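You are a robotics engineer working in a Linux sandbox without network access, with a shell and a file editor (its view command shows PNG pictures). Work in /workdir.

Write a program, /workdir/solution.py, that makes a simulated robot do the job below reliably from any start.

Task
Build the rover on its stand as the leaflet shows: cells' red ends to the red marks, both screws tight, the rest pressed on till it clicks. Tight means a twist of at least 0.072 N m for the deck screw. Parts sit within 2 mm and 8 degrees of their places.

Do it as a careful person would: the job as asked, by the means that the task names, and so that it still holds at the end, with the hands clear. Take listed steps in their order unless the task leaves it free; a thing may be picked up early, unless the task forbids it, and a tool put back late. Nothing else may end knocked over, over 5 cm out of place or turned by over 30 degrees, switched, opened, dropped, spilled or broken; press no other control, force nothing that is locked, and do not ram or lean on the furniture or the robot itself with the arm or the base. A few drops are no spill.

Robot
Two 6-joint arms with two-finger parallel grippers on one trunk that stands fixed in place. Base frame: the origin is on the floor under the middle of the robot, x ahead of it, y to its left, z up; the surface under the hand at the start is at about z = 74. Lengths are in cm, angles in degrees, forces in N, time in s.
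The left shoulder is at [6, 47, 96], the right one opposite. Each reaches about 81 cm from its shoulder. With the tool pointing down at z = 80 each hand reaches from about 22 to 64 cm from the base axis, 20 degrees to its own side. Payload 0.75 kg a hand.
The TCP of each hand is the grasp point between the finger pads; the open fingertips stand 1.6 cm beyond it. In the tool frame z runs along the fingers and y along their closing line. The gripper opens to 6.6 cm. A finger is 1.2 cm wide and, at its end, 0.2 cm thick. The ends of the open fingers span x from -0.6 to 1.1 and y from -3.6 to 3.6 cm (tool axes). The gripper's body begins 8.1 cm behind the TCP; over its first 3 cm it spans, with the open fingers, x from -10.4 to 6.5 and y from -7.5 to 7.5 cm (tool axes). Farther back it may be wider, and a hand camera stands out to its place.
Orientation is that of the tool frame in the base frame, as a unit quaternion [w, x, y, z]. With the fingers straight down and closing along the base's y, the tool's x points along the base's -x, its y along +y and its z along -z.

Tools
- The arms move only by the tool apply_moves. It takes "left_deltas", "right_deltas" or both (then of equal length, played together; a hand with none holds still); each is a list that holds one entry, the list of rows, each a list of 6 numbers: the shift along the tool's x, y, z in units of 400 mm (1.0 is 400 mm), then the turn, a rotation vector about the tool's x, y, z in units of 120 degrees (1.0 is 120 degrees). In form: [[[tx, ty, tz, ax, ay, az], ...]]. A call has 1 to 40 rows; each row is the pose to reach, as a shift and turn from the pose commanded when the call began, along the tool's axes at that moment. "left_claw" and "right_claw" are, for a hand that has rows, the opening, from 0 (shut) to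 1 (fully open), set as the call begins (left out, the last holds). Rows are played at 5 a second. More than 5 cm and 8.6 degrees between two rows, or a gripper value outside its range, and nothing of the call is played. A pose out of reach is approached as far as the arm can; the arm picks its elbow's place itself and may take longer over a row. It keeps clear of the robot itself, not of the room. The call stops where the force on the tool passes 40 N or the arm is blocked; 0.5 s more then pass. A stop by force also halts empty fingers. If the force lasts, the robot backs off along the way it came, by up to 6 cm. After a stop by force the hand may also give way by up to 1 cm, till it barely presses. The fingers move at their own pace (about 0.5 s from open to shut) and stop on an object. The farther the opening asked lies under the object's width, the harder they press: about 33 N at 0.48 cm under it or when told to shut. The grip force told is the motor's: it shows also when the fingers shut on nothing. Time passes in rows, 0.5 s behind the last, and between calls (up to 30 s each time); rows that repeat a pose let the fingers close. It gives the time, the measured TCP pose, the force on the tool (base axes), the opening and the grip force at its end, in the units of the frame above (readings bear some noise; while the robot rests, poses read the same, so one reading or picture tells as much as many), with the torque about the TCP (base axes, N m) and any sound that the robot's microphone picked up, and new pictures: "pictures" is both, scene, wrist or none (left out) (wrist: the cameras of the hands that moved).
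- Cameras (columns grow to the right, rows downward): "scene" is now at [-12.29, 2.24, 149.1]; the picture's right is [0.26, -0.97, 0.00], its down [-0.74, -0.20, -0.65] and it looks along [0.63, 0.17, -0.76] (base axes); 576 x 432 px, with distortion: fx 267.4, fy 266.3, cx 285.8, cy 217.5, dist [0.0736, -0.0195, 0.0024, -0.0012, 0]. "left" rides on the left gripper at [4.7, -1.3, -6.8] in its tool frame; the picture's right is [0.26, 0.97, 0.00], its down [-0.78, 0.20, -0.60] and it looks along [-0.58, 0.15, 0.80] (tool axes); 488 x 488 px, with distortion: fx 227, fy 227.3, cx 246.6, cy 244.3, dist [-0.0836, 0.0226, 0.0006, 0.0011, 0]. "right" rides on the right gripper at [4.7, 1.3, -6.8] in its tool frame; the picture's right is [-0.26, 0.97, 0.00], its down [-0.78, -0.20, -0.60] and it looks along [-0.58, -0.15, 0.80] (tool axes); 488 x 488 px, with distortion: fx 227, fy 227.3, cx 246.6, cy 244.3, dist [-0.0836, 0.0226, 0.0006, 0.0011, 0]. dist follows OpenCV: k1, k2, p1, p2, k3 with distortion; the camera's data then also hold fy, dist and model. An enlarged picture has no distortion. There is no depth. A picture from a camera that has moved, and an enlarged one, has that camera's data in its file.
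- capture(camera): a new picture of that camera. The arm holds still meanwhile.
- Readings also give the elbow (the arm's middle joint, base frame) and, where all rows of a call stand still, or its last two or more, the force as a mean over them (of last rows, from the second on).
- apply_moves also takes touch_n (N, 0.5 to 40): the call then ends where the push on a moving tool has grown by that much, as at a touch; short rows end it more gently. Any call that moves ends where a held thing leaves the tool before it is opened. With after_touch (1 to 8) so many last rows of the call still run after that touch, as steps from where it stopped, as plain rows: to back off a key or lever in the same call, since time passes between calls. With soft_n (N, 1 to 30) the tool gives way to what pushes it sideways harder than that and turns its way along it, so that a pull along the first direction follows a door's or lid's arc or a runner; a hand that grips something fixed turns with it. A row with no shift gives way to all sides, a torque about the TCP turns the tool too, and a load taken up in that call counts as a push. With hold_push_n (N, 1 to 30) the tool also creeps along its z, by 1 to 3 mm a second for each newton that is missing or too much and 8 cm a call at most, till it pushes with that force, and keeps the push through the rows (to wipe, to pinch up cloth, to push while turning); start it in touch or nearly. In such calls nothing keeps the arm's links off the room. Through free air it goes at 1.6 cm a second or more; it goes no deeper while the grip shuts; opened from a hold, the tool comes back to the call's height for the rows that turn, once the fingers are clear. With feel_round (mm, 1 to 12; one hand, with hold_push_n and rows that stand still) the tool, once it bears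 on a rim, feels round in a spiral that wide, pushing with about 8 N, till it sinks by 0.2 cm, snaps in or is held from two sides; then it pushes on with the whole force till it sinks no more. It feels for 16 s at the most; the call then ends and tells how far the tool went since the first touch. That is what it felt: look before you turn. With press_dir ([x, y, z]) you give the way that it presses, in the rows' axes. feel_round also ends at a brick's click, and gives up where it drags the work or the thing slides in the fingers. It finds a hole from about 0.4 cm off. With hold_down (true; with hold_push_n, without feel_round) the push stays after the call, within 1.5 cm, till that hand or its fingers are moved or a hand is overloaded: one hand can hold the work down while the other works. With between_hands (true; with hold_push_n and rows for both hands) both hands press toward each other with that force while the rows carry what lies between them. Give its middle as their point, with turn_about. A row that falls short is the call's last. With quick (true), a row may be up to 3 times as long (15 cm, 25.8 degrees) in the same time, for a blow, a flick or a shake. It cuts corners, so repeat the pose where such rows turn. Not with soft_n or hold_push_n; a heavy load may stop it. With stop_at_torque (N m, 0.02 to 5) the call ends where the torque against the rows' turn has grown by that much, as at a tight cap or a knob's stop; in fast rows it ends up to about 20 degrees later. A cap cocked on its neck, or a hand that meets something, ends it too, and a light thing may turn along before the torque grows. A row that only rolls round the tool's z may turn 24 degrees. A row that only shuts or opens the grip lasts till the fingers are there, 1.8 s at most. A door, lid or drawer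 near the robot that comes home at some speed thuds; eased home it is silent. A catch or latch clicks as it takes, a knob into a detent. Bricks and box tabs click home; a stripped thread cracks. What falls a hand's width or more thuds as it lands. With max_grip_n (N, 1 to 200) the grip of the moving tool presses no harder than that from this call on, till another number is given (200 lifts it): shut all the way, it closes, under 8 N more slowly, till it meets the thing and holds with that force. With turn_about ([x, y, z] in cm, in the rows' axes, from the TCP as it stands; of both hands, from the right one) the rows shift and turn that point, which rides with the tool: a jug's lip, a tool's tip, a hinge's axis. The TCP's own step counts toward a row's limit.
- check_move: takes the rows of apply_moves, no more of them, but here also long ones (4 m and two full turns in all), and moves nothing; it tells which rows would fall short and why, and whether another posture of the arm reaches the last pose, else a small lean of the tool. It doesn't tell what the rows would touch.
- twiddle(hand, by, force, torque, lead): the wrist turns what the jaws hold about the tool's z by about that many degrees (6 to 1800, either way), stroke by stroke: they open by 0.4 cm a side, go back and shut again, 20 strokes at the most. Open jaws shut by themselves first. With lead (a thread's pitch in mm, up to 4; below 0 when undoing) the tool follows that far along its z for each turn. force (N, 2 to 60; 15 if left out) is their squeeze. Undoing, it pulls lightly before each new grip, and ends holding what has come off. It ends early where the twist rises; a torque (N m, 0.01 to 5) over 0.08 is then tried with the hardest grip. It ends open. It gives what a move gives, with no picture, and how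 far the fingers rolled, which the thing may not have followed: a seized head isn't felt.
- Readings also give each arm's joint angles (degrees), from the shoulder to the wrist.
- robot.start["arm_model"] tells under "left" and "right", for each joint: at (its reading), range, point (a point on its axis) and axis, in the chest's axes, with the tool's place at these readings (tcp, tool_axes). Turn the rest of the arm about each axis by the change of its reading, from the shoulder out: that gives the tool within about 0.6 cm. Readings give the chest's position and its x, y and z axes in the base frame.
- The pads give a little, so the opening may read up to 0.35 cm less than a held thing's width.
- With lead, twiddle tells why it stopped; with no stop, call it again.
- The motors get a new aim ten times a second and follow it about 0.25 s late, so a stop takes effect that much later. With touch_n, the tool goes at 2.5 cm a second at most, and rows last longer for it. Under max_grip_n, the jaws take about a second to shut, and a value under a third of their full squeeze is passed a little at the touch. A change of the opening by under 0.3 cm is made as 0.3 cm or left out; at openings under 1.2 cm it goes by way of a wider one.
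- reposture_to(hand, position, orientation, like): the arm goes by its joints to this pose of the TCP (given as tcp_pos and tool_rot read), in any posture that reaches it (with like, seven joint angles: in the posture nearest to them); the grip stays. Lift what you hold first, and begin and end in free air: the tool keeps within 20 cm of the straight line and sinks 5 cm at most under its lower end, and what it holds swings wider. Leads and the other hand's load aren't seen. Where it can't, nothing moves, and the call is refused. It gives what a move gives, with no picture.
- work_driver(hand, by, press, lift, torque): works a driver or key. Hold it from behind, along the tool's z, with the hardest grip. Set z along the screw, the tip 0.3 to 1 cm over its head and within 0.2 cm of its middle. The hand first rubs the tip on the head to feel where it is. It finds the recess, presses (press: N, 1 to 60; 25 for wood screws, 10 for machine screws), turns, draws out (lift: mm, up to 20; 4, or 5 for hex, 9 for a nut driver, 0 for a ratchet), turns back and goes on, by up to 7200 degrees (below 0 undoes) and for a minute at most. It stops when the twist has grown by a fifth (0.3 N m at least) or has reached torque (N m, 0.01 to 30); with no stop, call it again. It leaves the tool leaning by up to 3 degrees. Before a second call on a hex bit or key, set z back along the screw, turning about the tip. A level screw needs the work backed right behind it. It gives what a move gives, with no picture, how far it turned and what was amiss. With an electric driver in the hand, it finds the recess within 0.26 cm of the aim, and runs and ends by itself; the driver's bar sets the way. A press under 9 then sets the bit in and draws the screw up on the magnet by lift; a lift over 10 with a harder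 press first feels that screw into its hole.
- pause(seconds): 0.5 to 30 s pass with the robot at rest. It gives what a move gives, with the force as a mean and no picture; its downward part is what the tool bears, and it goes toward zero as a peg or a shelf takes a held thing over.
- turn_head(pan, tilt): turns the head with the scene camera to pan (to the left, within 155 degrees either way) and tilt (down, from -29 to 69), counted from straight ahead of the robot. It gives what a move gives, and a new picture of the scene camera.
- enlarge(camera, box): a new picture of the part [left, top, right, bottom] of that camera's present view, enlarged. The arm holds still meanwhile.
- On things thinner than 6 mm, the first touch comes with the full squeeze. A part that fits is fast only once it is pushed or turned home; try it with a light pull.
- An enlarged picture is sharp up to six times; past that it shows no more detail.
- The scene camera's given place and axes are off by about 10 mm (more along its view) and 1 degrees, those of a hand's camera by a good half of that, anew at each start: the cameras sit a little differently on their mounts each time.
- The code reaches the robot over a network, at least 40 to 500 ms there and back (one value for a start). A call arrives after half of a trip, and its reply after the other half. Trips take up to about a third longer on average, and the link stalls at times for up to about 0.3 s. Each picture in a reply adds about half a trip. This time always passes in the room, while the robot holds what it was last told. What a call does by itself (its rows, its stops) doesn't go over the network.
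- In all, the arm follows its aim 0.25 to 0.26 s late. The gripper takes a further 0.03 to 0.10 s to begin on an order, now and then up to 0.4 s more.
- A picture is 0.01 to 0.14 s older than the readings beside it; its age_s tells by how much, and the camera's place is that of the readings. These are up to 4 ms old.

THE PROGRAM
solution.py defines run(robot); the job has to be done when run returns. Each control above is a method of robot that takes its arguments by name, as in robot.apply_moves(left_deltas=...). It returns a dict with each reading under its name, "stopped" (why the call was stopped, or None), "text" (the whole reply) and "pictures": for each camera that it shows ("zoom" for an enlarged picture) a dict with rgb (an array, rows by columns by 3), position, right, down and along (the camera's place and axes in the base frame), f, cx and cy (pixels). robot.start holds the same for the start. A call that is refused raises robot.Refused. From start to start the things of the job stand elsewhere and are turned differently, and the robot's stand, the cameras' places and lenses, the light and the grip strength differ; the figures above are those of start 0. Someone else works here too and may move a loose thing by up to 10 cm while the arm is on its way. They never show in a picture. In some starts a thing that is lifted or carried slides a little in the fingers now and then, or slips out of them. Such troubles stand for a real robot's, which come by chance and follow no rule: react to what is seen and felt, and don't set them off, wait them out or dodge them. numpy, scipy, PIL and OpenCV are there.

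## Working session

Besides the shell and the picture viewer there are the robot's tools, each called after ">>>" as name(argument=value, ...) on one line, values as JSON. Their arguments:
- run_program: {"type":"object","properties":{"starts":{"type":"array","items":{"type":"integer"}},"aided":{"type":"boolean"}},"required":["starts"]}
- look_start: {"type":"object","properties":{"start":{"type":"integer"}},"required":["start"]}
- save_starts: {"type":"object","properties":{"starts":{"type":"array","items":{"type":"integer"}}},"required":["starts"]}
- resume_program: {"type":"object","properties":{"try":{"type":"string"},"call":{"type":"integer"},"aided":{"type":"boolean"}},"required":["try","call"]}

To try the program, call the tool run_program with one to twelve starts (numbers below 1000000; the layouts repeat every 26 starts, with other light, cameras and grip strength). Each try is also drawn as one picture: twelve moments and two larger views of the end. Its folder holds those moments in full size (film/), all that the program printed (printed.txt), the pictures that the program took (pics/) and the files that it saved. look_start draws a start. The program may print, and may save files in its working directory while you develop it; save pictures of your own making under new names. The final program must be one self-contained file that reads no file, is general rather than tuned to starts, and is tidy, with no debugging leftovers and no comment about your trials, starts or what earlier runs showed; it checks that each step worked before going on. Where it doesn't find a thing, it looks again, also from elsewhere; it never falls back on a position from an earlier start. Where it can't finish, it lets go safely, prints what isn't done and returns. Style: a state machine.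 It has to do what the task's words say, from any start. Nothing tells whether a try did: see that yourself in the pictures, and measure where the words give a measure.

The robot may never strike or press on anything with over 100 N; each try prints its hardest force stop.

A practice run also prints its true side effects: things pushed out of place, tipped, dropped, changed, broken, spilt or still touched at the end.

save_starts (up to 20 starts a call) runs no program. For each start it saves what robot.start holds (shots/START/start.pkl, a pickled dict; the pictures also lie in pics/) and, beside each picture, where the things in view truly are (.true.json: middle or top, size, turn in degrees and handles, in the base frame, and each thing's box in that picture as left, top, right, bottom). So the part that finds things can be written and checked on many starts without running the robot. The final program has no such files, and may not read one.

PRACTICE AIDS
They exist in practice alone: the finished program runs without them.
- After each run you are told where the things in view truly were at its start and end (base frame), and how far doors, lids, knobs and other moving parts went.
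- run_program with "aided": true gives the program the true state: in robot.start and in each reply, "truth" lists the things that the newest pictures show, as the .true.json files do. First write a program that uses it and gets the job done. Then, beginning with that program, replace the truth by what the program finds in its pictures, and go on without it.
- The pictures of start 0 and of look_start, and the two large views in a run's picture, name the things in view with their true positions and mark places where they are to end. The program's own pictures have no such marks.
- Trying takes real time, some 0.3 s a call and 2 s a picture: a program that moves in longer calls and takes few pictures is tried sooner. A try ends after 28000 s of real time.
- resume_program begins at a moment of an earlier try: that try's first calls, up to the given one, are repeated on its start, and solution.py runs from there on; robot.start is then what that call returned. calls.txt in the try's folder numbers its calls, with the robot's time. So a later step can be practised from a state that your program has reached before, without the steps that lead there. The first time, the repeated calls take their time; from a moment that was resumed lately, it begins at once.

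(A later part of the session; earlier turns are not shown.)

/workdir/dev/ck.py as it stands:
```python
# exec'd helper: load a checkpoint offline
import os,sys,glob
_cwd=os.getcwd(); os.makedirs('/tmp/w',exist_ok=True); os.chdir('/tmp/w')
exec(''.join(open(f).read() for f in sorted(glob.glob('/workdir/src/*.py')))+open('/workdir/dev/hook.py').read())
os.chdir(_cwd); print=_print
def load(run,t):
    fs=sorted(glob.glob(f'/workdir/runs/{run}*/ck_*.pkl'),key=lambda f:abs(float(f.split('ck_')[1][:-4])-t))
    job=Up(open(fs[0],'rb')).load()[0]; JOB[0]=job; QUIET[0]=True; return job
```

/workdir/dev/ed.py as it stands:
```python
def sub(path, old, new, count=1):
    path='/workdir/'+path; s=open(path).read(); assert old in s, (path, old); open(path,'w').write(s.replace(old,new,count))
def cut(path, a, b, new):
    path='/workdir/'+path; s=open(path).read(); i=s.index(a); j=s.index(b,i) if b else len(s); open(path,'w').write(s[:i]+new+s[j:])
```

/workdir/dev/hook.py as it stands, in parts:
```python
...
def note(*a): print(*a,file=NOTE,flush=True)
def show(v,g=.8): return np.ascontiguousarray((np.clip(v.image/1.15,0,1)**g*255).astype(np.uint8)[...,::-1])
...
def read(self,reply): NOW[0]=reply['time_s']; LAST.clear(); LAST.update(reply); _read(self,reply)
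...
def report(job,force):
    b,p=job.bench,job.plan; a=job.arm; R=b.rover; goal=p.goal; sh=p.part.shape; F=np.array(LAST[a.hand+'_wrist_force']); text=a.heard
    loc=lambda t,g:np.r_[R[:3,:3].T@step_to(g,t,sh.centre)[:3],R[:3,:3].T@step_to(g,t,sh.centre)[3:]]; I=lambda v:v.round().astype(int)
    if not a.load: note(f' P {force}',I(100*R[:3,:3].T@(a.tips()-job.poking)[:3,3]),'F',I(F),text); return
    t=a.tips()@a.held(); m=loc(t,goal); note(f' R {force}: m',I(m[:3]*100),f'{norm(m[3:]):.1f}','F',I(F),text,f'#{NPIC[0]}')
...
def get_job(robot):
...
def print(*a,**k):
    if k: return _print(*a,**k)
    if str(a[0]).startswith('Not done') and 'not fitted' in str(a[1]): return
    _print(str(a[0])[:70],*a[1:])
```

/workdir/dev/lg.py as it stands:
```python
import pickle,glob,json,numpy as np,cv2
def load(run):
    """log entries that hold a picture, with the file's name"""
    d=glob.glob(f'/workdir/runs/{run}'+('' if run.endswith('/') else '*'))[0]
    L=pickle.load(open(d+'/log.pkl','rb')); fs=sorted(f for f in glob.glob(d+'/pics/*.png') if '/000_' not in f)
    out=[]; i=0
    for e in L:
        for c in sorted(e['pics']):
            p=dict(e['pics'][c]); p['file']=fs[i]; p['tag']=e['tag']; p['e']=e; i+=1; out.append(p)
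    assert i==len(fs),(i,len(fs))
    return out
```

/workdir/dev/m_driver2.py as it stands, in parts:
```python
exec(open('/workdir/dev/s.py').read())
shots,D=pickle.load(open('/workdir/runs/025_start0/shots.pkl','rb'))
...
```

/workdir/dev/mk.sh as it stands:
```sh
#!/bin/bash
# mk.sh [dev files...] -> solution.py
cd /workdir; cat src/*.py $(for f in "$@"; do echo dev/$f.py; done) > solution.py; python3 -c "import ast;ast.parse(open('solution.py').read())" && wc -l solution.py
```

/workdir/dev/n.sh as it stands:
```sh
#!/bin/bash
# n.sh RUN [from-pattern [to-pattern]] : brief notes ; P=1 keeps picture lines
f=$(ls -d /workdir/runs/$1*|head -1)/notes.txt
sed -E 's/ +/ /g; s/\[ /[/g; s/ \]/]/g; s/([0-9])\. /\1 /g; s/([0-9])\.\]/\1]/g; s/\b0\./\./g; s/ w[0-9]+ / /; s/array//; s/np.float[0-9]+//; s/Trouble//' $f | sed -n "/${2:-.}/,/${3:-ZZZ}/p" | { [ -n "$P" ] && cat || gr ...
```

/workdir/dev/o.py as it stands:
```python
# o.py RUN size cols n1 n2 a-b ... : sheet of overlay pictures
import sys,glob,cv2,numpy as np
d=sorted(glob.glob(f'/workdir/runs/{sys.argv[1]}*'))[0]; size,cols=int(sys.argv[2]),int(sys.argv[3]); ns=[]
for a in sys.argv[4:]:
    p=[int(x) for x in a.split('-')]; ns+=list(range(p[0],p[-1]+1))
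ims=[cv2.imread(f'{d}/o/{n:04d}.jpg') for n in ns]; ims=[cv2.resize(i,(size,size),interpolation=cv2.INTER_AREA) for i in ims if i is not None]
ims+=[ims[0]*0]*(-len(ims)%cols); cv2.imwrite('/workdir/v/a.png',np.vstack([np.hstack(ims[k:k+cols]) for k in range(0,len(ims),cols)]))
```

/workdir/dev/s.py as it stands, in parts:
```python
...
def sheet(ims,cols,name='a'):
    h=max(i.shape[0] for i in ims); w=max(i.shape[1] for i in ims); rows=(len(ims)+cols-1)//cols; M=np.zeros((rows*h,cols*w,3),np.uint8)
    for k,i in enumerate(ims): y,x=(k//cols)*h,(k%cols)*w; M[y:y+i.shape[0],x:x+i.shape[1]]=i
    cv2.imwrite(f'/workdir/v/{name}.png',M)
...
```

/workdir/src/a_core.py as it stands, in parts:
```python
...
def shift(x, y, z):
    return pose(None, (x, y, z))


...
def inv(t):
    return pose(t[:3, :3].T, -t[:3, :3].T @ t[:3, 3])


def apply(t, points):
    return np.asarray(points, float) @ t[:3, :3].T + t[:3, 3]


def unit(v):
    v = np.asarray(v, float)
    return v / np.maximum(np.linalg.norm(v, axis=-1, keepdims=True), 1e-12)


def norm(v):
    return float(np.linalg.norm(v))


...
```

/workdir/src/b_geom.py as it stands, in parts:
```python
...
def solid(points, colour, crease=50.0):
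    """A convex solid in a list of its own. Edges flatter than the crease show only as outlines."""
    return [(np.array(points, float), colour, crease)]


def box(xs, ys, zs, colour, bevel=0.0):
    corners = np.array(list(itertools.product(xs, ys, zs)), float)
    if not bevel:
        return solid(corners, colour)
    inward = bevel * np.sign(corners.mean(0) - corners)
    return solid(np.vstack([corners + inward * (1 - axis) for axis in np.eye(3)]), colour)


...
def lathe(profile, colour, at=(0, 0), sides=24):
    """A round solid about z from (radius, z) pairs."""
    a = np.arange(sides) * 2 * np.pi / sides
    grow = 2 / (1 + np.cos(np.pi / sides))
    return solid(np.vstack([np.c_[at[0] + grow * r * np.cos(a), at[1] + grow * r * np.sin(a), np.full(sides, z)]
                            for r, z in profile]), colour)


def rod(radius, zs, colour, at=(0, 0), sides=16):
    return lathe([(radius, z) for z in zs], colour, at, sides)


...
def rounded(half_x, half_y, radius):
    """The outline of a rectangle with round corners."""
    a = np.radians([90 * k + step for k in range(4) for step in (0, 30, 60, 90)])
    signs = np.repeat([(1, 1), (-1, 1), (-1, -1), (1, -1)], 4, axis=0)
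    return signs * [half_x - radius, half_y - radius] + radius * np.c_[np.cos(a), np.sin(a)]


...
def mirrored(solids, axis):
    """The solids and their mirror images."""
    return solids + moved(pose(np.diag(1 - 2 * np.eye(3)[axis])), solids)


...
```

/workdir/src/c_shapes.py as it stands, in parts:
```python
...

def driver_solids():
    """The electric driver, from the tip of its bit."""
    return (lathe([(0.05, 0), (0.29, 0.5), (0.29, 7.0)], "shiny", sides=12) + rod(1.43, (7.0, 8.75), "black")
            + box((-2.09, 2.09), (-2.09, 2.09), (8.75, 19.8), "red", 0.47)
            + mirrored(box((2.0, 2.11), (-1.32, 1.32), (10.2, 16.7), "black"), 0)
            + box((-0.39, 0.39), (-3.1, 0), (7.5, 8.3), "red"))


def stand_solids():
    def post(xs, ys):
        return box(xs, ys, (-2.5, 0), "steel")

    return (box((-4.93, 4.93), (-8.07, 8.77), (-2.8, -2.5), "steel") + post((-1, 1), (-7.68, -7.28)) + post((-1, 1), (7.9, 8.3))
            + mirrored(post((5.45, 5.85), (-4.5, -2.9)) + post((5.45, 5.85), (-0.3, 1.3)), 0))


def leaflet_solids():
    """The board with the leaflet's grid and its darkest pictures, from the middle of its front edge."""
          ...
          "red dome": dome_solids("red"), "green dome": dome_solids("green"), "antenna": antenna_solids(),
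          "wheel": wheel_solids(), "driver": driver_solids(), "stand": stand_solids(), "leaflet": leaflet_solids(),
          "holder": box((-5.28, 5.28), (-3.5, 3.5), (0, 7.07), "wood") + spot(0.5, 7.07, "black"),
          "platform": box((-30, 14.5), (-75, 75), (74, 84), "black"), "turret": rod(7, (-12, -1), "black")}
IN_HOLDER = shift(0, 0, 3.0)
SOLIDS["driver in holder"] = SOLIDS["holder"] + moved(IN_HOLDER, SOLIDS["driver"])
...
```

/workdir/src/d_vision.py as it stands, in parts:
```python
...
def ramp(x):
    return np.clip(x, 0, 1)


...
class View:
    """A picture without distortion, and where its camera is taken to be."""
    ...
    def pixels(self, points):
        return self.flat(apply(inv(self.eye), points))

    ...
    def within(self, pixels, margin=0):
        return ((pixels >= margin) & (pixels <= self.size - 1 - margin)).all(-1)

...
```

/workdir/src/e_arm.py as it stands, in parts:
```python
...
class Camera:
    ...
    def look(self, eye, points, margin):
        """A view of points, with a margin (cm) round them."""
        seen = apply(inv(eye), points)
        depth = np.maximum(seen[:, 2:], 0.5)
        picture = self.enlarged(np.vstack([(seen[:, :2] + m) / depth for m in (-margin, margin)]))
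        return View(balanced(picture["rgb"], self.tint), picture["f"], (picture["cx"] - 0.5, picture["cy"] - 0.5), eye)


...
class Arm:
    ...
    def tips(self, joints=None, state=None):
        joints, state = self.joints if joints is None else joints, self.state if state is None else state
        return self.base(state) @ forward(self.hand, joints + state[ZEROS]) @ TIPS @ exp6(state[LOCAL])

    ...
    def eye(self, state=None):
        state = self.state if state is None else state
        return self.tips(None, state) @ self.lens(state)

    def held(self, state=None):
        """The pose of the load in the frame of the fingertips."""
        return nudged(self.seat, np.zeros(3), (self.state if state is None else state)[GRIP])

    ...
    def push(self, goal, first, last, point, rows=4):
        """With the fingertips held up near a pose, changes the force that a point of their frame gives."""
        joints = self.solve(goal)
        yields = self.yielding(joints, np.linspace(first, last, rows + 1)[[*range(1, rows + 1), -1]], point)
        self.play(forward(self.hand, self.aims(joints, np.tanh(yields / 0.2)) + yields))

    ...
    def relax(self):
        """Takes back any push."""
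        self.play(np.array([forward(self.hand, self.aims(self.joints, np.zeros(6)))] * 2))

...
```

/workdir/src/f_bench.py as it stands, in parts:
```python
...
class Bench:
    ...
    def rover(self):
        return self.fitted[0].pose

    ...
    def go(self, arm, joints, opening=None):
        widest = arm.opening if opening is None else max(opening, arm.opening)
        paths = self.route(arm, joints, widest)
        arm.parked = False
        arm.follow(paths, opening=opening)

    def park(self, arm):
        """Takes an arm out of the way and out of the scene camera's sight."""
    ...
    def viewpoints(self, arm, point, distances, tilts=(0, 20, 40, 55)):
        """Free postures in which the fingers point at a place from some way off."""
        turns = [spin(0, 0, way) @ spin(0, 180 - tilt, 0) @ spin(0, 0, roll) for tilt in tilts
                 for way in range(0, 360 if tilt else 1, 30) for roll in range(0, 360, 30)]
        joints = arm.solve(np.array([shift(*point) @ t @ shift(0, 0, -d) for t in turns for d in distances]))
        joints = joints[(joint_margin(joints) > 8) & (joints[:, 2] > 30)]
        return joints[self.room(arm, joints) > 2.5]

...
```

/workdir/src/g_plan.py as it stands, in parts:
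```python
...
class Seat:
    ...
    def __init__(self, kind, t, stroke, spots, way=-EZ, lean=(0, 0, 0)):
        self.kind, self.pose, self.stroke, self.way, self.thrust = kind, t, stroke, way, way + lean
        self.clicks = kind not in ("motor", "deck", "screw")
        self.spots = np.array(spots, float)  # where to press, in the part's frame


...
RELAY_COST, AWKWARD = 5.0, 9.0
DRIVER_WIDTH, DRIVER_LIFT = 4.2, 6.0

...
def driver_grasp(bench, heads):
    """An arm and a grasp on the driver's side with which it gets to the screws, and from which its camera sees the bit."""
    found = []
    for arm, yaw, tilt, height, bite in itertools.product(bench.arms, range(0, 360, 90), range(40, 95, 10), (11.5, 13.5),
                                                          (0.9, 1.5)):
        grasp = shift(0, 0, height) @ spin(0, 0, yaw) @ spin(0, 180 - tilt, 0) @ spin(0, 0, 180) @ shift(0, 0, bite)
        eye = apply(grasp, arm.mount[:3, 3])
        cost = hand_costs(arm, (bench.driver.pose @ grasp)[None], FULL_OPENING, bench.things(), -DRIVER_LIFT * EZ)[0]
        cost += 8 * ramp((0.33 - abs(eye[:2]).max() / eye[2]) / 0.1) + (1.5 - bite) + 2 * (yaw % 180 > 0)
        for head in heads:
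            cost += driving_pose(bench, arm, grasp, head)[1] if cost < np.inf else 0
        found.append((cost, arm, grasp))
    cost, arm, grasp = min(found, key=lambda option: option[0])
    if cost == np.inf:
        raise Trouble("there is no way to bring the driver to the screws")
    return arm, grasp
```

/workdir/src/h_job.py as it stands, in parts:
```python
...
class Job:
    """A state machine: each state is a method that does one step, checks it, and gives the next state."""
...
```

View /workdir/v/a.png

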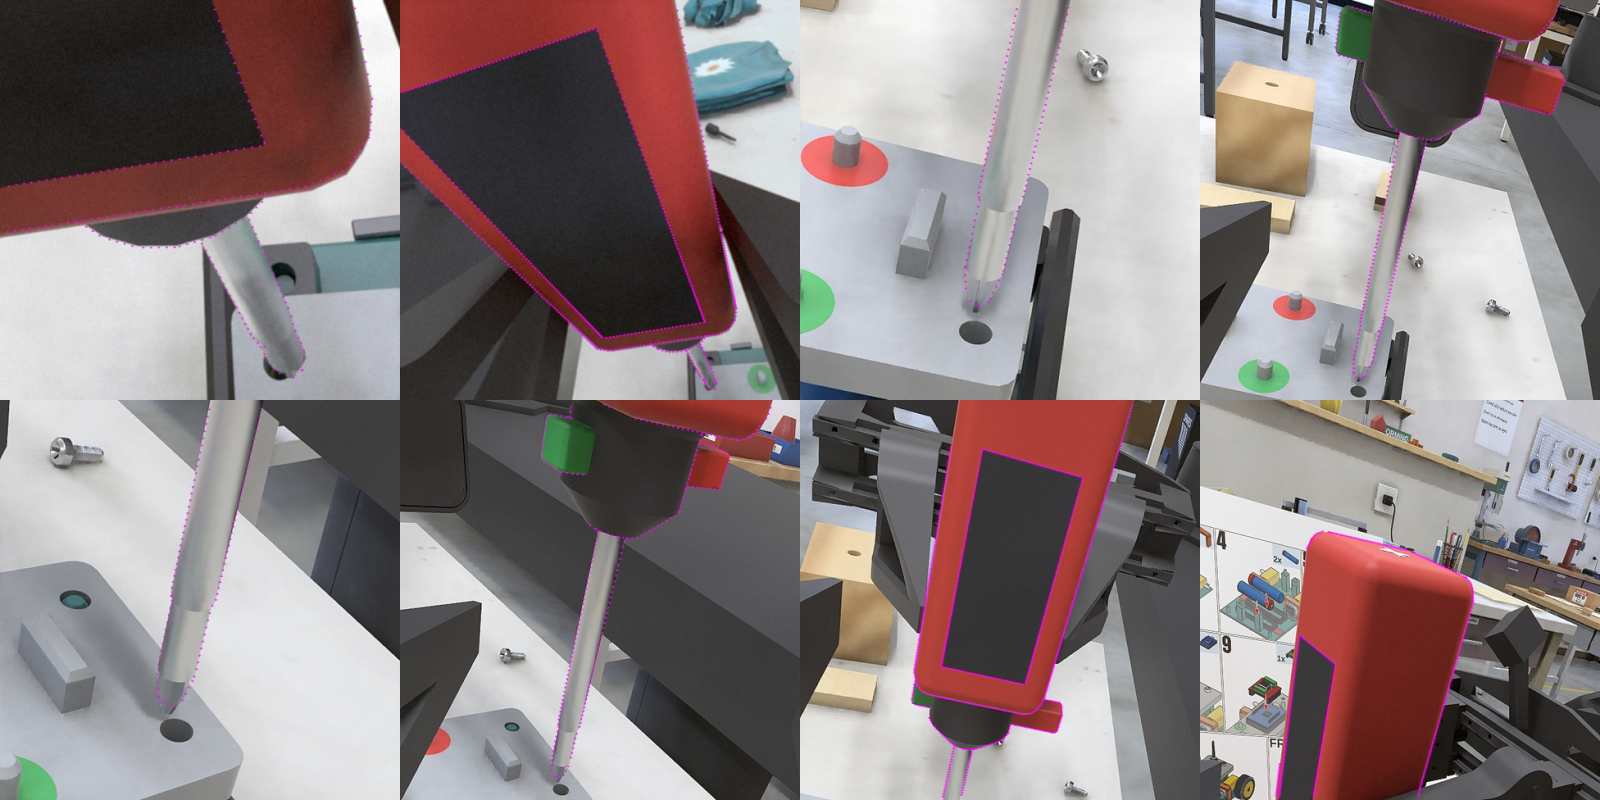

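```bash
cd /workdir && cat > /tmp/p.py <<'E'
exec(open('/workdir/dev/ed.py').read())
cut('src/c_shapes.py','def driver_solids','def stand_solids','''def bit_solids():
    """The electric driver's bit and collar, from the tip."""
    return (lathe([(0.06, 0), (0.2, 0.2), (0.3, 0.66), (0.3, 2.16)], "shiny", sides=12)
            + rod(0.335, (2.16, 8.34), "shiny", sides=16) + lathe([(0.69, 8.34), (1.44, 9.15), (1.44, 10.93)], "black"))


def driver_solids():
    body = solid([(x, y, 16.29 + side * (4.745 + 0.617 * np.cos(a))) for a in (0.05, 0.5, 1.0, 1.57) for side in (1, -1)
                  for x, y in rounded(*[1.477 + 0.617 * np.sin(a)] * 2, 0.617 * np.sin(a))], "red", 60)
    return (bit_solids() + body + mirrored(box((2.0, 2.104), (-1.294, 1.294), (12.32, 18.7), "black"), 0)
            + box((-0.43, 0.43), (-3.08, 0), (9.54, 10.43), "red", 0.1)
            + box((-0.43, 0.43), (0, 2.08), (9.54, 10.43), "green", 0.1))


''')
sub('src/c_shapes.py','IN_HOLDER = shift(0, 0, 3.0)','IN_HOLDER = shift(0, 0, 1.0)')
sub('src/c_shapes.py','"driver": driver_solids(), "stand": stand_solids(), "leaflet": leaflet_solids(),','"driver": driver_solids(), "bit": bit_solids(),\n          "stand": stand_solids(), "leaflet": leaflet_solids(),')
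sub('src/g_plan.py','range(40, 95, 10), (11.5, 13.5),','range(40, 95, 10), (13, 15),')
sub('src/g_plan.py','8 * ramp((0.33 - abs(eye[:2]).max() / eye[2]) / 0.1) + (1.5 - bite) + 2 * (yaw % 180 > 0)','8 * ramp((0.26 - abs(eye[:2]).max() / eye[2]) / 0.08) + (1.5 - bite)')
sub('src/g_plan.py','4.2, 6.0','4.2, 7.5')
sub('src/g_plan.py','("motor", "deck", "screw")','("motor", "cell", "deck", "screw")')
E
python3 /tmp/p.py; cat > dev/e14.py <<'E'
def snap(job,name,pts,margin=1.5,arm=None):
    a=arm or job.arm; v=a.camera.look(a.eye(),np.array(pts),margin); cv2.imwrite(name+'.jpg',show(v)); return v
class Done(Exception): pass
def press(self,tips,point):
    b=self.bench; arm=self.arm; o=b.arms[arm is b.arms[0]]; spot=apply(b.rover,(-4.2 if o.hand=='left' else 4.2,-7,.6))
    q=b.viewpoints(o,spot,(9,12),(55,65,75)); d=unit(o.tips(q)[:,:3,:3]@o.mount[:3,3]+o.tips(q)[:,:3,3]-spot); b.go(o,q[abs(d@b.rover[:3,0]).argmax()])
    snap(self,'b0',[spot],2,o); pt=apply(arm.held(),(0,0,.45))
    for k,lean in enumerate((.42,.9)):
        th=b.rover[:3,:3]@(0,lean,-1)
        for f0,f in ((0,8),(8,14),(14,19),(19,24)):
            if 'snap' in arm.heard: break
            arm.push(tips,th*f0,th*f,pt); report(self,f)
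        snap(self,f'b{k+1}',[spot],2,o); note(arm.opening,LAST[arm.hand+'_gripper_force']); arm.relax()
    b.park(o)
    raise Done
Job.press=press
def run(robot):
    job,_=get_job(robot)
    try: job.run(job.choose)
    except Done: pass
E
dev/mk.sh hook e14; python3 dev/o.py 021_start3 300 6 $(awk '/CK call 227/{f=1} f&&/^   #/{print substr($1,2)}' runs/021_start3/notes.txt | head -18 | tr '\n' ' '); dev/n.sh 021_start3 'CK call 227' 'CK' | cut -c1-500
```

```text
2443 solution.py
CK227;
pick t504 cell left cost 10.6 cell tilt 41>40 w1.85 at [66 28 75];insert t555 cell; R 0: m [24 23 69] .8 #98; R caught: m [18 25 81] 1.0 #101; R 0: m [27 17 83] .9 #103; R caught: m [26 20 85] 1.1 #106; R 0: m [30 23 76] 1.0 #108; R caught: m [30 24 84] .4 #111; R 0: m [9 22 82] .9 #112; R caught: m [10 24 86] 1.1 #115; R 0: m [20 14 79] .9 #117; R caught: m [19 13 83] .9 #119; R 0: m [18 36 62] .8 #120; R caught: m [21 34 58] 1.4 #123; R 0: m [16 14 69] .9 #125; R caught: m [21 26 94] 1.2 #128;
```

>>> resume_program(try="021_start0", call=309)

```text
start 0: the program ran to its end; ended at 933 s after 166 calls; force stops 4, the hardest at 41 N; side effects: rover bumper is still touched; picture: runs/026_start0/film.png
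truly, at the start (base frame, cm): gear motor middle [32.2, 27.4, 75.1], turned -171.0 degrees; gear motor middle [39.6, 2.3, 75.1], turned 159.0 degrees; battery cell middle [41.0, 26.0, 74.9], turned -168.0 degrees; battery cell middle [50.4, 44.7, 74.9], turned 89.0 degrees; rover deck middle [43.3, -8.3, 76.0], turned -85.0 degrees; motor clip middle [28.3, 0.4, 74.6], turned 22.0 degrees; motor clip middle [51.9, 8.1, 74.6], turned -146.0 degrees; front bumper middle [44.9, 46.8, 74.8], turned -106.0 degrees; deck screw middle [22.5, -2.2, 74.3], turned -131.0 degrees; deck screw middle [28.7, -6.8, 74.3], turned -122.0 degrees; rover controller middle [44.0, 36.2, 74.8], turned -58.0 degrees; motor shield middle [61.7, 41.8, 74.9], turned -172.0 degrees; sonar sensor middle [51.5, 15.6, 74.7], turned 140.0 degrees; lamp dome middle [52.3, -22.1, 74.6], turned 103.0 degrees; lamp dome middle [56.0, -12.6, 74.6], turned 141.0 degrees; rover antenna middle [36.9, 51.7, 74.8], turned -56.0 degrees
truly, at the end (base frame, cm): gear motor middle [41.4, 18.3, 77.9], turned -180.0 degrees; gear motor middle [41.4, 9.7, 77.9], turned -180.0 degrees; battery cell middle [33.3, 14.0, 77.8], turned -90.0 degrees; battery cell middle [36.4, 14.0, 77.7], turned 90.0 degrees; rover deck middle [43.3, -8.3, 76.0], turned -85.0 degrees; motor clip middle [39.6, 17.6, 78.2], turned 90.0 degrees; motor clip middle [39.7, 10.4, 78.2], turned 91.0 degrees; front bumper middle [30.6, 14.0, 77.7], turned -90.0 degrees; deck screw middle [28.7, -6.8, 74.3], turned -122.0 degrees; rover controller middle [51.9, 37.5, 74.8], turned -67.0 degrees; motor shield middle [61.7, 41.8, 74.9], turned -172.0 degrees; sonar sensor middle [51.5, 15.6, 74.7], turned 140.0 degrees; lamp dome middle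 [52.3, -22.1, 74.6], turned 103.0 degrees; lamp dome middle [56.0, -12.6, 74.6], turned 141.0 degrees; rover antenna middle [36.9, 51.7, 74.8], turned -56.0 degrees; rover wheel middle [50.0, 26.0, 77.0], turned -176.0 degrees
insert: the left arm was stopped: stopped in row 3 (left hand): the fo
insert: the left arm was stopped: stopped in row 4 (left hand): the fo
insert: the left arm was stopped: stopped in row 5 (left hand): the fo
insert: the left arm was stopped: stopped in row 3 (left hand): the fo
Traceback (most recent call last):
  File "solution.py", line 2356, in g
    try: return f(self,*a)
                ~^^^^^^^^^
  File "solution.py", line 2248, in insert
    self.press(tips(0, aside), apply(arm.held(), spot))
    ~~~~~~~~~~^^^^^^^^^^^^^^^^^^^^^^^^^^^^^^^^^^^^^^^^^
  File "solution.py", line 2438, in press
    raise Done
<run_path>.Done
```

View /workdir/v/a.png

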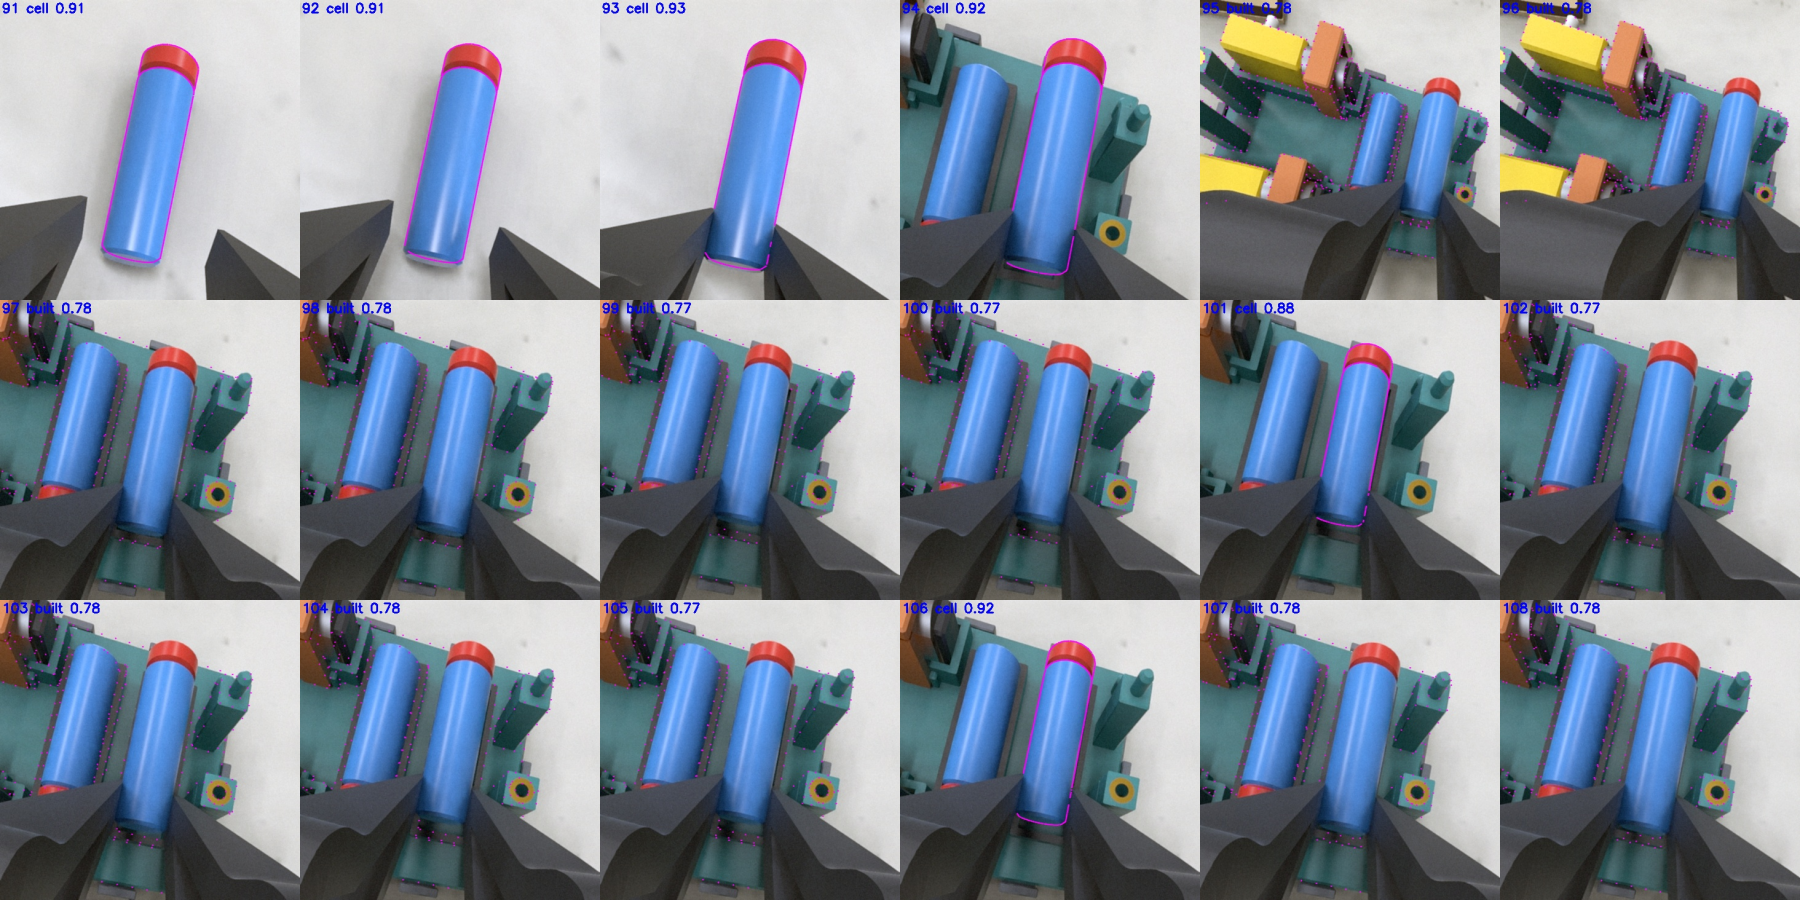

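```bash
cd /workdir && grep -v '^   #' runs/026_start0/notes.txt | grep '^ R\|^[0-9]\|pick' | cut -c1-60 | tr '\n' ';' | cut -c1-1500; python3 - <<'E'
import cv2,numpy as np
d='/workdir/runs/026_start0/'
cv2.imwrite('v/a.png',np.hstack([cv2.imread(d+f'b{k}.jpg') for k in range(3)]))
E
cat > dev/t22.py <<'E'
exec(open('/workdir/dev/ck.py').read())
job=load('021_start3',504); b=job.bench
T=np.loadtxt('/workdir/runs/021_start3/torque.txt')
ap=[c for c in (l.split() for l in open('/workdir/runs/021_start3/calls.txt')) if c[-1]=='apply_moves']
k=0
for r in T:
    a=b.arms[int(r[0])]; q=r[7:13]; t=inv(b.rover)@a.tips(q)
    if norm(t[:3,3]-(-2,-4.1,1.5))<2.2 and k<14:
        k+=1; print(t[:3,3].round(2),'q',q.round(1),'miss',(r[1:7]-q).round(2),'F',r[13:16].round())
E
python3 dev/t22.py
```

```text
pick t0 w149 bumper left cost 4.8 direct True bumper tilt 10; R 0: m [-1  3 26] 0.2 F [ 0  1 11]  #8; R 8: m [-4  9 18] 0.3 F [-7  5 17]  #8; R 14: m [-4 13 16] 0.3 F [-7  1 24]  #8; R 19: m [-7 14  9] 0.5 F [-13   8  30]  #8; R 24: m [-6 14  8] 0.5 F [-14   9  33]  #8;0.53 33.3; R 8: m [-7 13 10] 0.6 F [-13   8  18]  #8; R 14: m [-6 14  9] 0.5 F [-19   9  22]  #8; R 19: m [-6 17  9] 0.5 F [-23  10  28]  #8; R 0: m [ 1 -3 16] 0.1 F [0 0 8]  #16; R 8: m [ 6  6 10] 0.3 F [-3  0 15]  #16; R 14: m [6 7 6] 0.3 F [-6  1 24]  #16; R 19: m [5 5 3] 0.4 F [-9  2 27]  #16; R 24: m [2 4 1] 0.5 F [-10   1  31]  #16;0.53 32.8; R 8: m [3 5 5] 0.5 F [-11   5  14]  #16; R 14: m [3 7 2] 0.5 F [-17   8  22]  #16; R 19: m [2 7 2] 0.5 F [-22   7  28]  #16;pick t726 w218 bumper left cost 4.8 direct True bumper tilt ; R 0: m [-2  0  8] 0.4 F [ 1 -3  8]  #24; R 8: m [-4  2  5] 0.3 F [-5  4 14]  #24; R 14: m [-4  0 -2] 0.4 F [-5 -3 23]  #24; R 19: m [-4  3 -3] 0.4 F [-8  0 26]  #24; R 24: m [-4  3 -4] 0.4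 F [-13   5  31]  #24;0.53 32.5; R 8: m [-3  4  1] 0.3 F [-11   4  11]  #24; R 14: m [-2  6 -1] 0.4 F [-16   6  22]  #24; R 19: m [-2  8 -2] 0.4 F [-22   7  29]  #24; R 0: m [-1  3 13] 0.2 F [-2  4  9]  #28; R 8: m [-3  7  8] 0.1 F [-5  2 16]  #28; R 14: m [-3  7  5] 0.2 F [-6  0 24]  #28; R 19: m [-2  6  2] 0.3 F [-12   4  27]  #28; R 24: m [-3  6  1] 0.3 F [-11   3  36]  #28;0.53 32.8; R 8: m [-1  8  6] 0.3 F [-13   8  16]  #28; R 14: m [-1  7  6] 0.2 F [-16   6  23]  #28; R 19: m [-2  8  4] 0.2 F 
[-2.27 -4.12  3.03] q [43.3 48.  73.7 53.3 38.1 98.2] miss [ 0.08 -0.14 -1.11 -0.15  0.    0.69] F [-7.  6.  3.]
[-2.21 -4.08  1.62] q [43.2 49.8 73.3 55.4 37.4 95.1] miss [-0.07 -0.36 -0.67  0.66 -0.32 -0.28] F [-7.  8.  3.]
[-2.2  -4.11  1.66] q [43.3 49.6 73.8 56.1 36.9 94.4] miss [ 0.09 -2.86 -0.5   0.04  0.13  0.42] F [11. -9. -6.]
[-2.15 -4.22  1.64] q [43.3 49.8 73.4 55.7 37.5 95.1] miss [ 0.09 -0.29 -0.92 -0.   -0.02  0.4 ] F [-8.  8.  4.]
[-2.21 -4.15  1.69] q [43.3 49.5 73.9 56.2 37.  94.4] miss [ 0.13 -2.8  -0.76 -0.48  0.15  0.64] F [10. -9. -6.]
[-2.15 -4.27  1.61] q [43.3 49.7 73.7 56.3 37.3 94.6] miss [ 0.12 -0.22 -1.23 -0.58  0.2   1.06] F [-9.  7.  3.]
[-1.87 -3.95  1.21] q [43.4 50.6 73.1 57.3 36.4 93.6] miss [-0.02  0.31 -0.92 -0.23  0.12  0.15] F [-8.  8.  7.]
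[-1.86 -3.95  1.2 ] q [43.4 50.6 73.1 57.4 36.4 93.4] miss [-0.08  0.82 -0.13 -0.93  0.3   0.56] F [ 1. -2. 11.]
[-1.85 -3.94  1.24] q [43.4 50.6 73.1 57.4 36.4 94. ] miss [-0.06 -1.53 -0.69 -0.09  0.06  0.03] F [-3.  3.  0.]
[-1.91 -3.91  1.57] q [43.3 50.2 73.  56.5 36.8 95.6] miss [-0.05 -3.09 -0.21  0.1   0.07 -0.08] F [ 8. -8. -6.]
[-2.08 -4.01  1.67] q [43.1 49.7 74.4 59.  36.3 91.4] miss [-0.14 -2.92 -0.31  0.27  0.1   0.19] F [ 7. -9. -7.]
[-2.05 -4.16  1.6 ] q [43.1 49.8 74.4 59.3 36.5 91.2] miss [ 0.12 -0.23 -1.07  0.03  0.18  0.7 ] F [-8.  6.  4.]
[-1.79 -4.    1.23] q [43.1 50.6 73.9 60.8 36.1 89.7] miss [ 0.    0.39 -0.85 -0.13 -0.3   0.25] F [-7.  8.  8.]
[-1.76 -3.96  1.2 ] q [43.2 50.7 73.9 60.9 35.9 89.5] miss [-0.05  0.88 -0.02 -0.79 -0.    0.63] F [ 2. -2. 10.]
```

View /workdir/v/a.png

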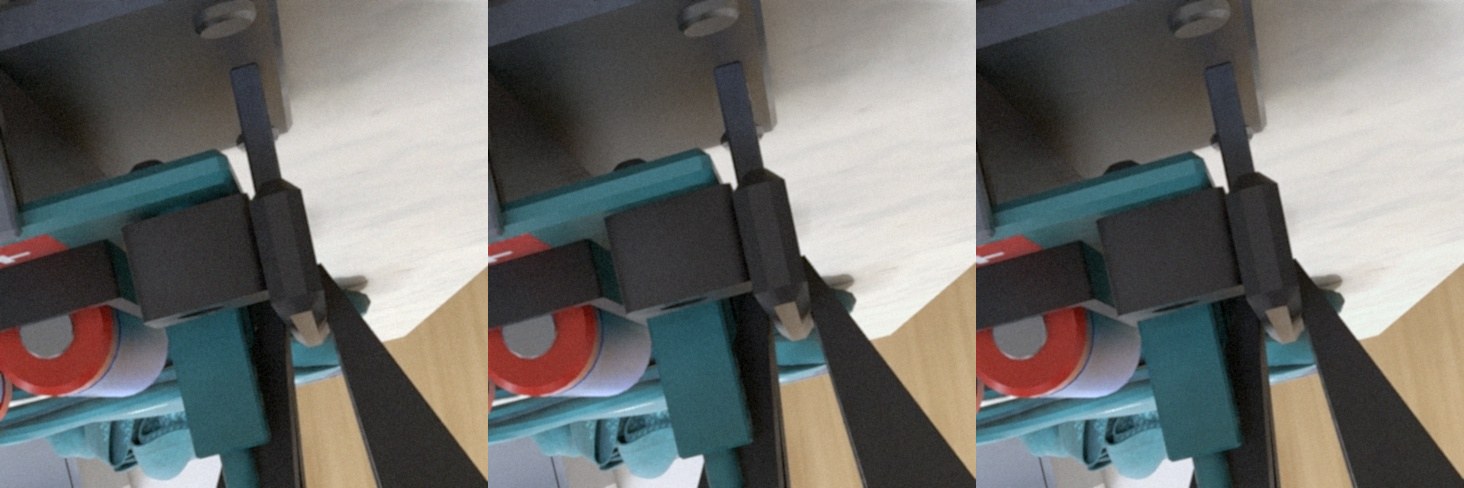

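```bash
cd /workdir && python3 - <<'E'
import cv2,numpy as np
d='/workdir/runs/026_start0/'
f=lambda k:cv2.resize((255*(cv2.imread(d+f'b{k}.jpg')[::-1,::-1][190:400,150:380]/255.)**.6).astype(np.uint8),None,fx=2.3,fy=2.3,interpolation=cv2.INTER_CUBIC)
cv2.imwrite('v/a.png',np.hstack([f(k) for k in range(3)]))
E
ls start0/ shots/0/pics; python3 -c "
import json;d=json.load(open('/workdir/shots/0/pics/000_scene.true.json'));print(d.keys());print([ (t['name'],t.get('size')) for t in d['things'] if 'bump' in t['name']])"
```

```text
shots/0/pics:
000_left.json
000_left.png
000_left.true.json
000_right.json
000_right.png
000_right.true.json
000_scene.json
000_scene.png
000_scene.true.json

start0/:
pics
dict_keys(['time_s', 'things'])
[('front bumper', [10.8, 2.3, 1.6])]
```

View /workdir/v/a.png

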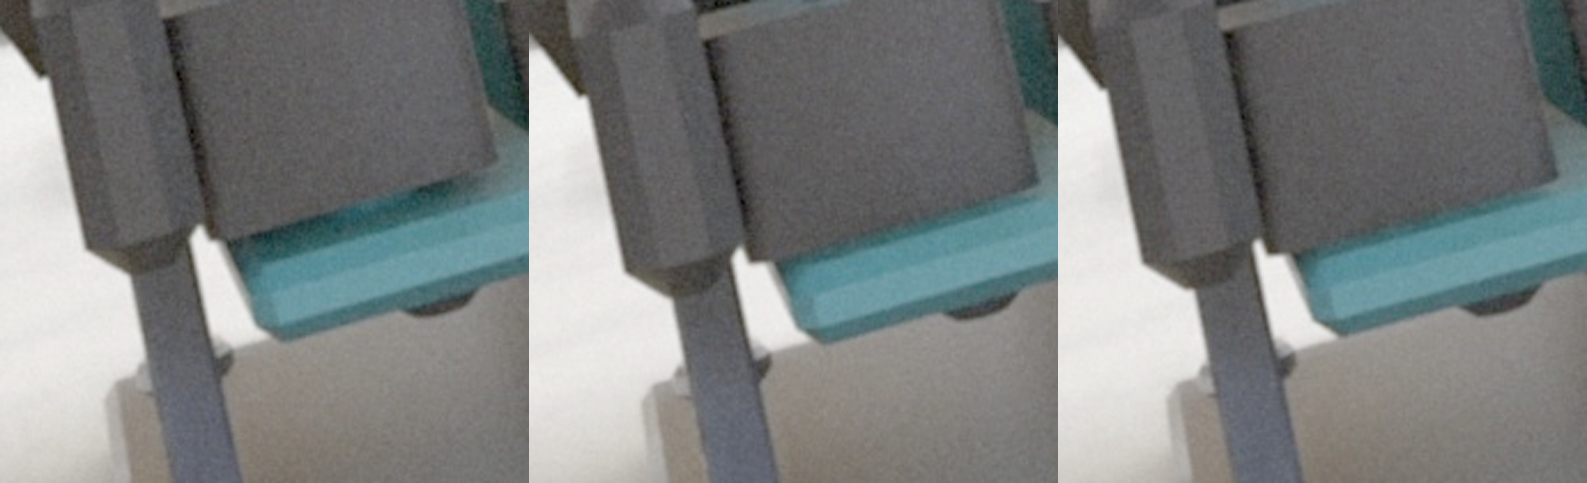

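```bash
cd /workdir && cat > dev/t26.py <<'E'
exec(open('/workdir/dev/ck.py').read())
ims=[]
for f in sorted(glob.glob('/workdir/runs/021_start2/o/*.pkl'))[50:]:
    m=pickle.load(open(f,'rb')); im=cv2.imdecode(m['jpg'],1).astype(np.float32)/255*1.5; v=View(im,m['focal'],m['centre'],m['eye'])
    P=apply(m['rover'],[(x,y,-1.5) for x in (-4,0,4) for y in (-4,0,4,8)]); n=v.within(v.pixels(P),5).sum()
    if n>=7 and (not ims or norm(v.eye[:3,3]-ims[-1][1])>1): 
        i=show(v,.6); cv2.putText(i,f[-8:-4],(3,20),0,.7,(255,0,0),2)
        for p in [(x,y,-.3) for x in (-4,0,4) for y in (-4,0,4)]: cv2.circle(i,tuple(v.pixels(apply(m['rover'],[p]))[0].astype(int)),2,(255,0,255),-1)
        ims.append((i,v.eye[:3,3]))
print(len(ims)); ims=[i for i,_ in ims][:4]; cv2.imwrite('/workdir/v/a.png',np.hstack(ims))
E
python3 dev/t26.py; grep 'pick.*bumper' runs/021_start1/notes.txt
```

```text
14
pick t700 w389 bumper left cost 10.0 direct False bumper tilt 30>30 w0.625 at [59. 14. 75.]
pick t739 w405 bumper right cost 4.8 direct True bumper tilt 10>10 w0.625 at [35.  3. 75.]
```

View /workdir/v/a.png

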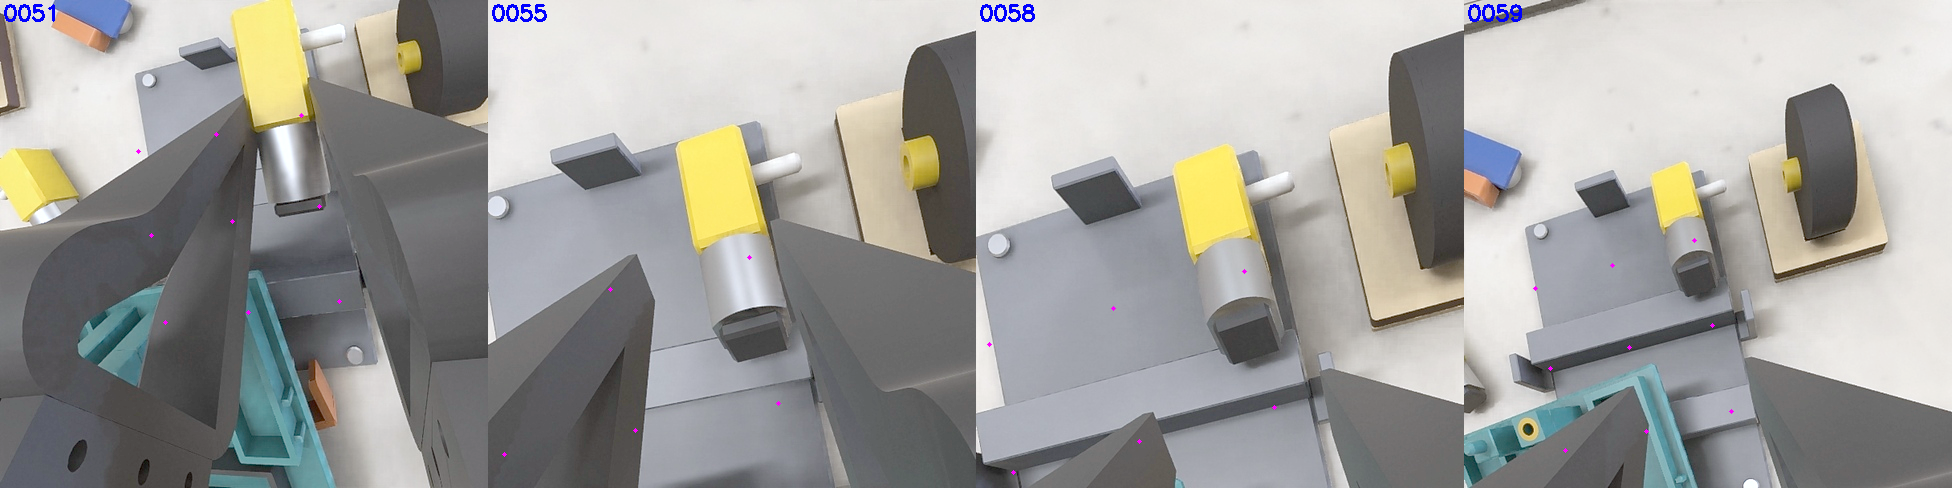

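```bash
cd /workdir && cat > dev/m_stand3.py <<'E'
exec(open('/workdir/dev/s.py').read())
def st(bx,b0,b1,bz,cx,cw,y1,y2,ch,px,pt,pw,ph,f,r,fw,fh,rh):
    s=box((-bx,bx),(b0,b1),(-2.8,bz),'steel')+box((-fw,fw),(f-.4,f),(bz,fh),'steel')+box((-fw,fw),(r,r+.4),(bz,rh),'steel')
    for y in (y1,y2): s+=box((-cx,cx),(y-cw,y+cw),(bz,ch),'steel')+mirrored(box((px,px+pt),(y-pw,y+pw),(bz,ph),'steel'),0)
    return s
par=dict(bx=4.93,b0=-8.07,b1=8.77,bz=-2.5,cx=4.9,cw=.8,y1=.5,y2=-3.7,ch=-1.,px=5.45,pt=.4,pw=.8,ph=0,f=-7.28,r=7.9,fw=1,fh=0,rh=0)
V=[];Ts=[];names=[]
for f in sorted(glob.glob('/workdir/runs/021_start2/o/*.pkl'))[50:]:
    m=pickle.load(open(f,'rb')); im=cv2.imdecode(m['jpg'],1).astype(np.float32)/255*1.5; v=View(im,m['focal'],m['centre'],m['eye'])
    P=apply(m['rover'],[(x,y,-1.5) for x in (-4,0,4) for y in (-4,0,4,8)]); n=v.within(v.pixels(P),5).sum()
    if n>=7 and (not V or norm(v.eye[:3,3]-V[-1].eye[:3,3])>1): V.append(v); Ts.append(m['rover']); names.append(f[-8:-4])
ims=[cv2.resize(show(v,.6),(370,370),interpolation=cv2.INTER_AREA) for v in V[4:14]]
for i,n in zip(ims,names[4:]): cv2.putText(i,n,(3,20),0,.7,(255,0,0),2)
sheet(ims,5)
E
python3 dev/m_stand3.py
```

```text
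(no output)
```

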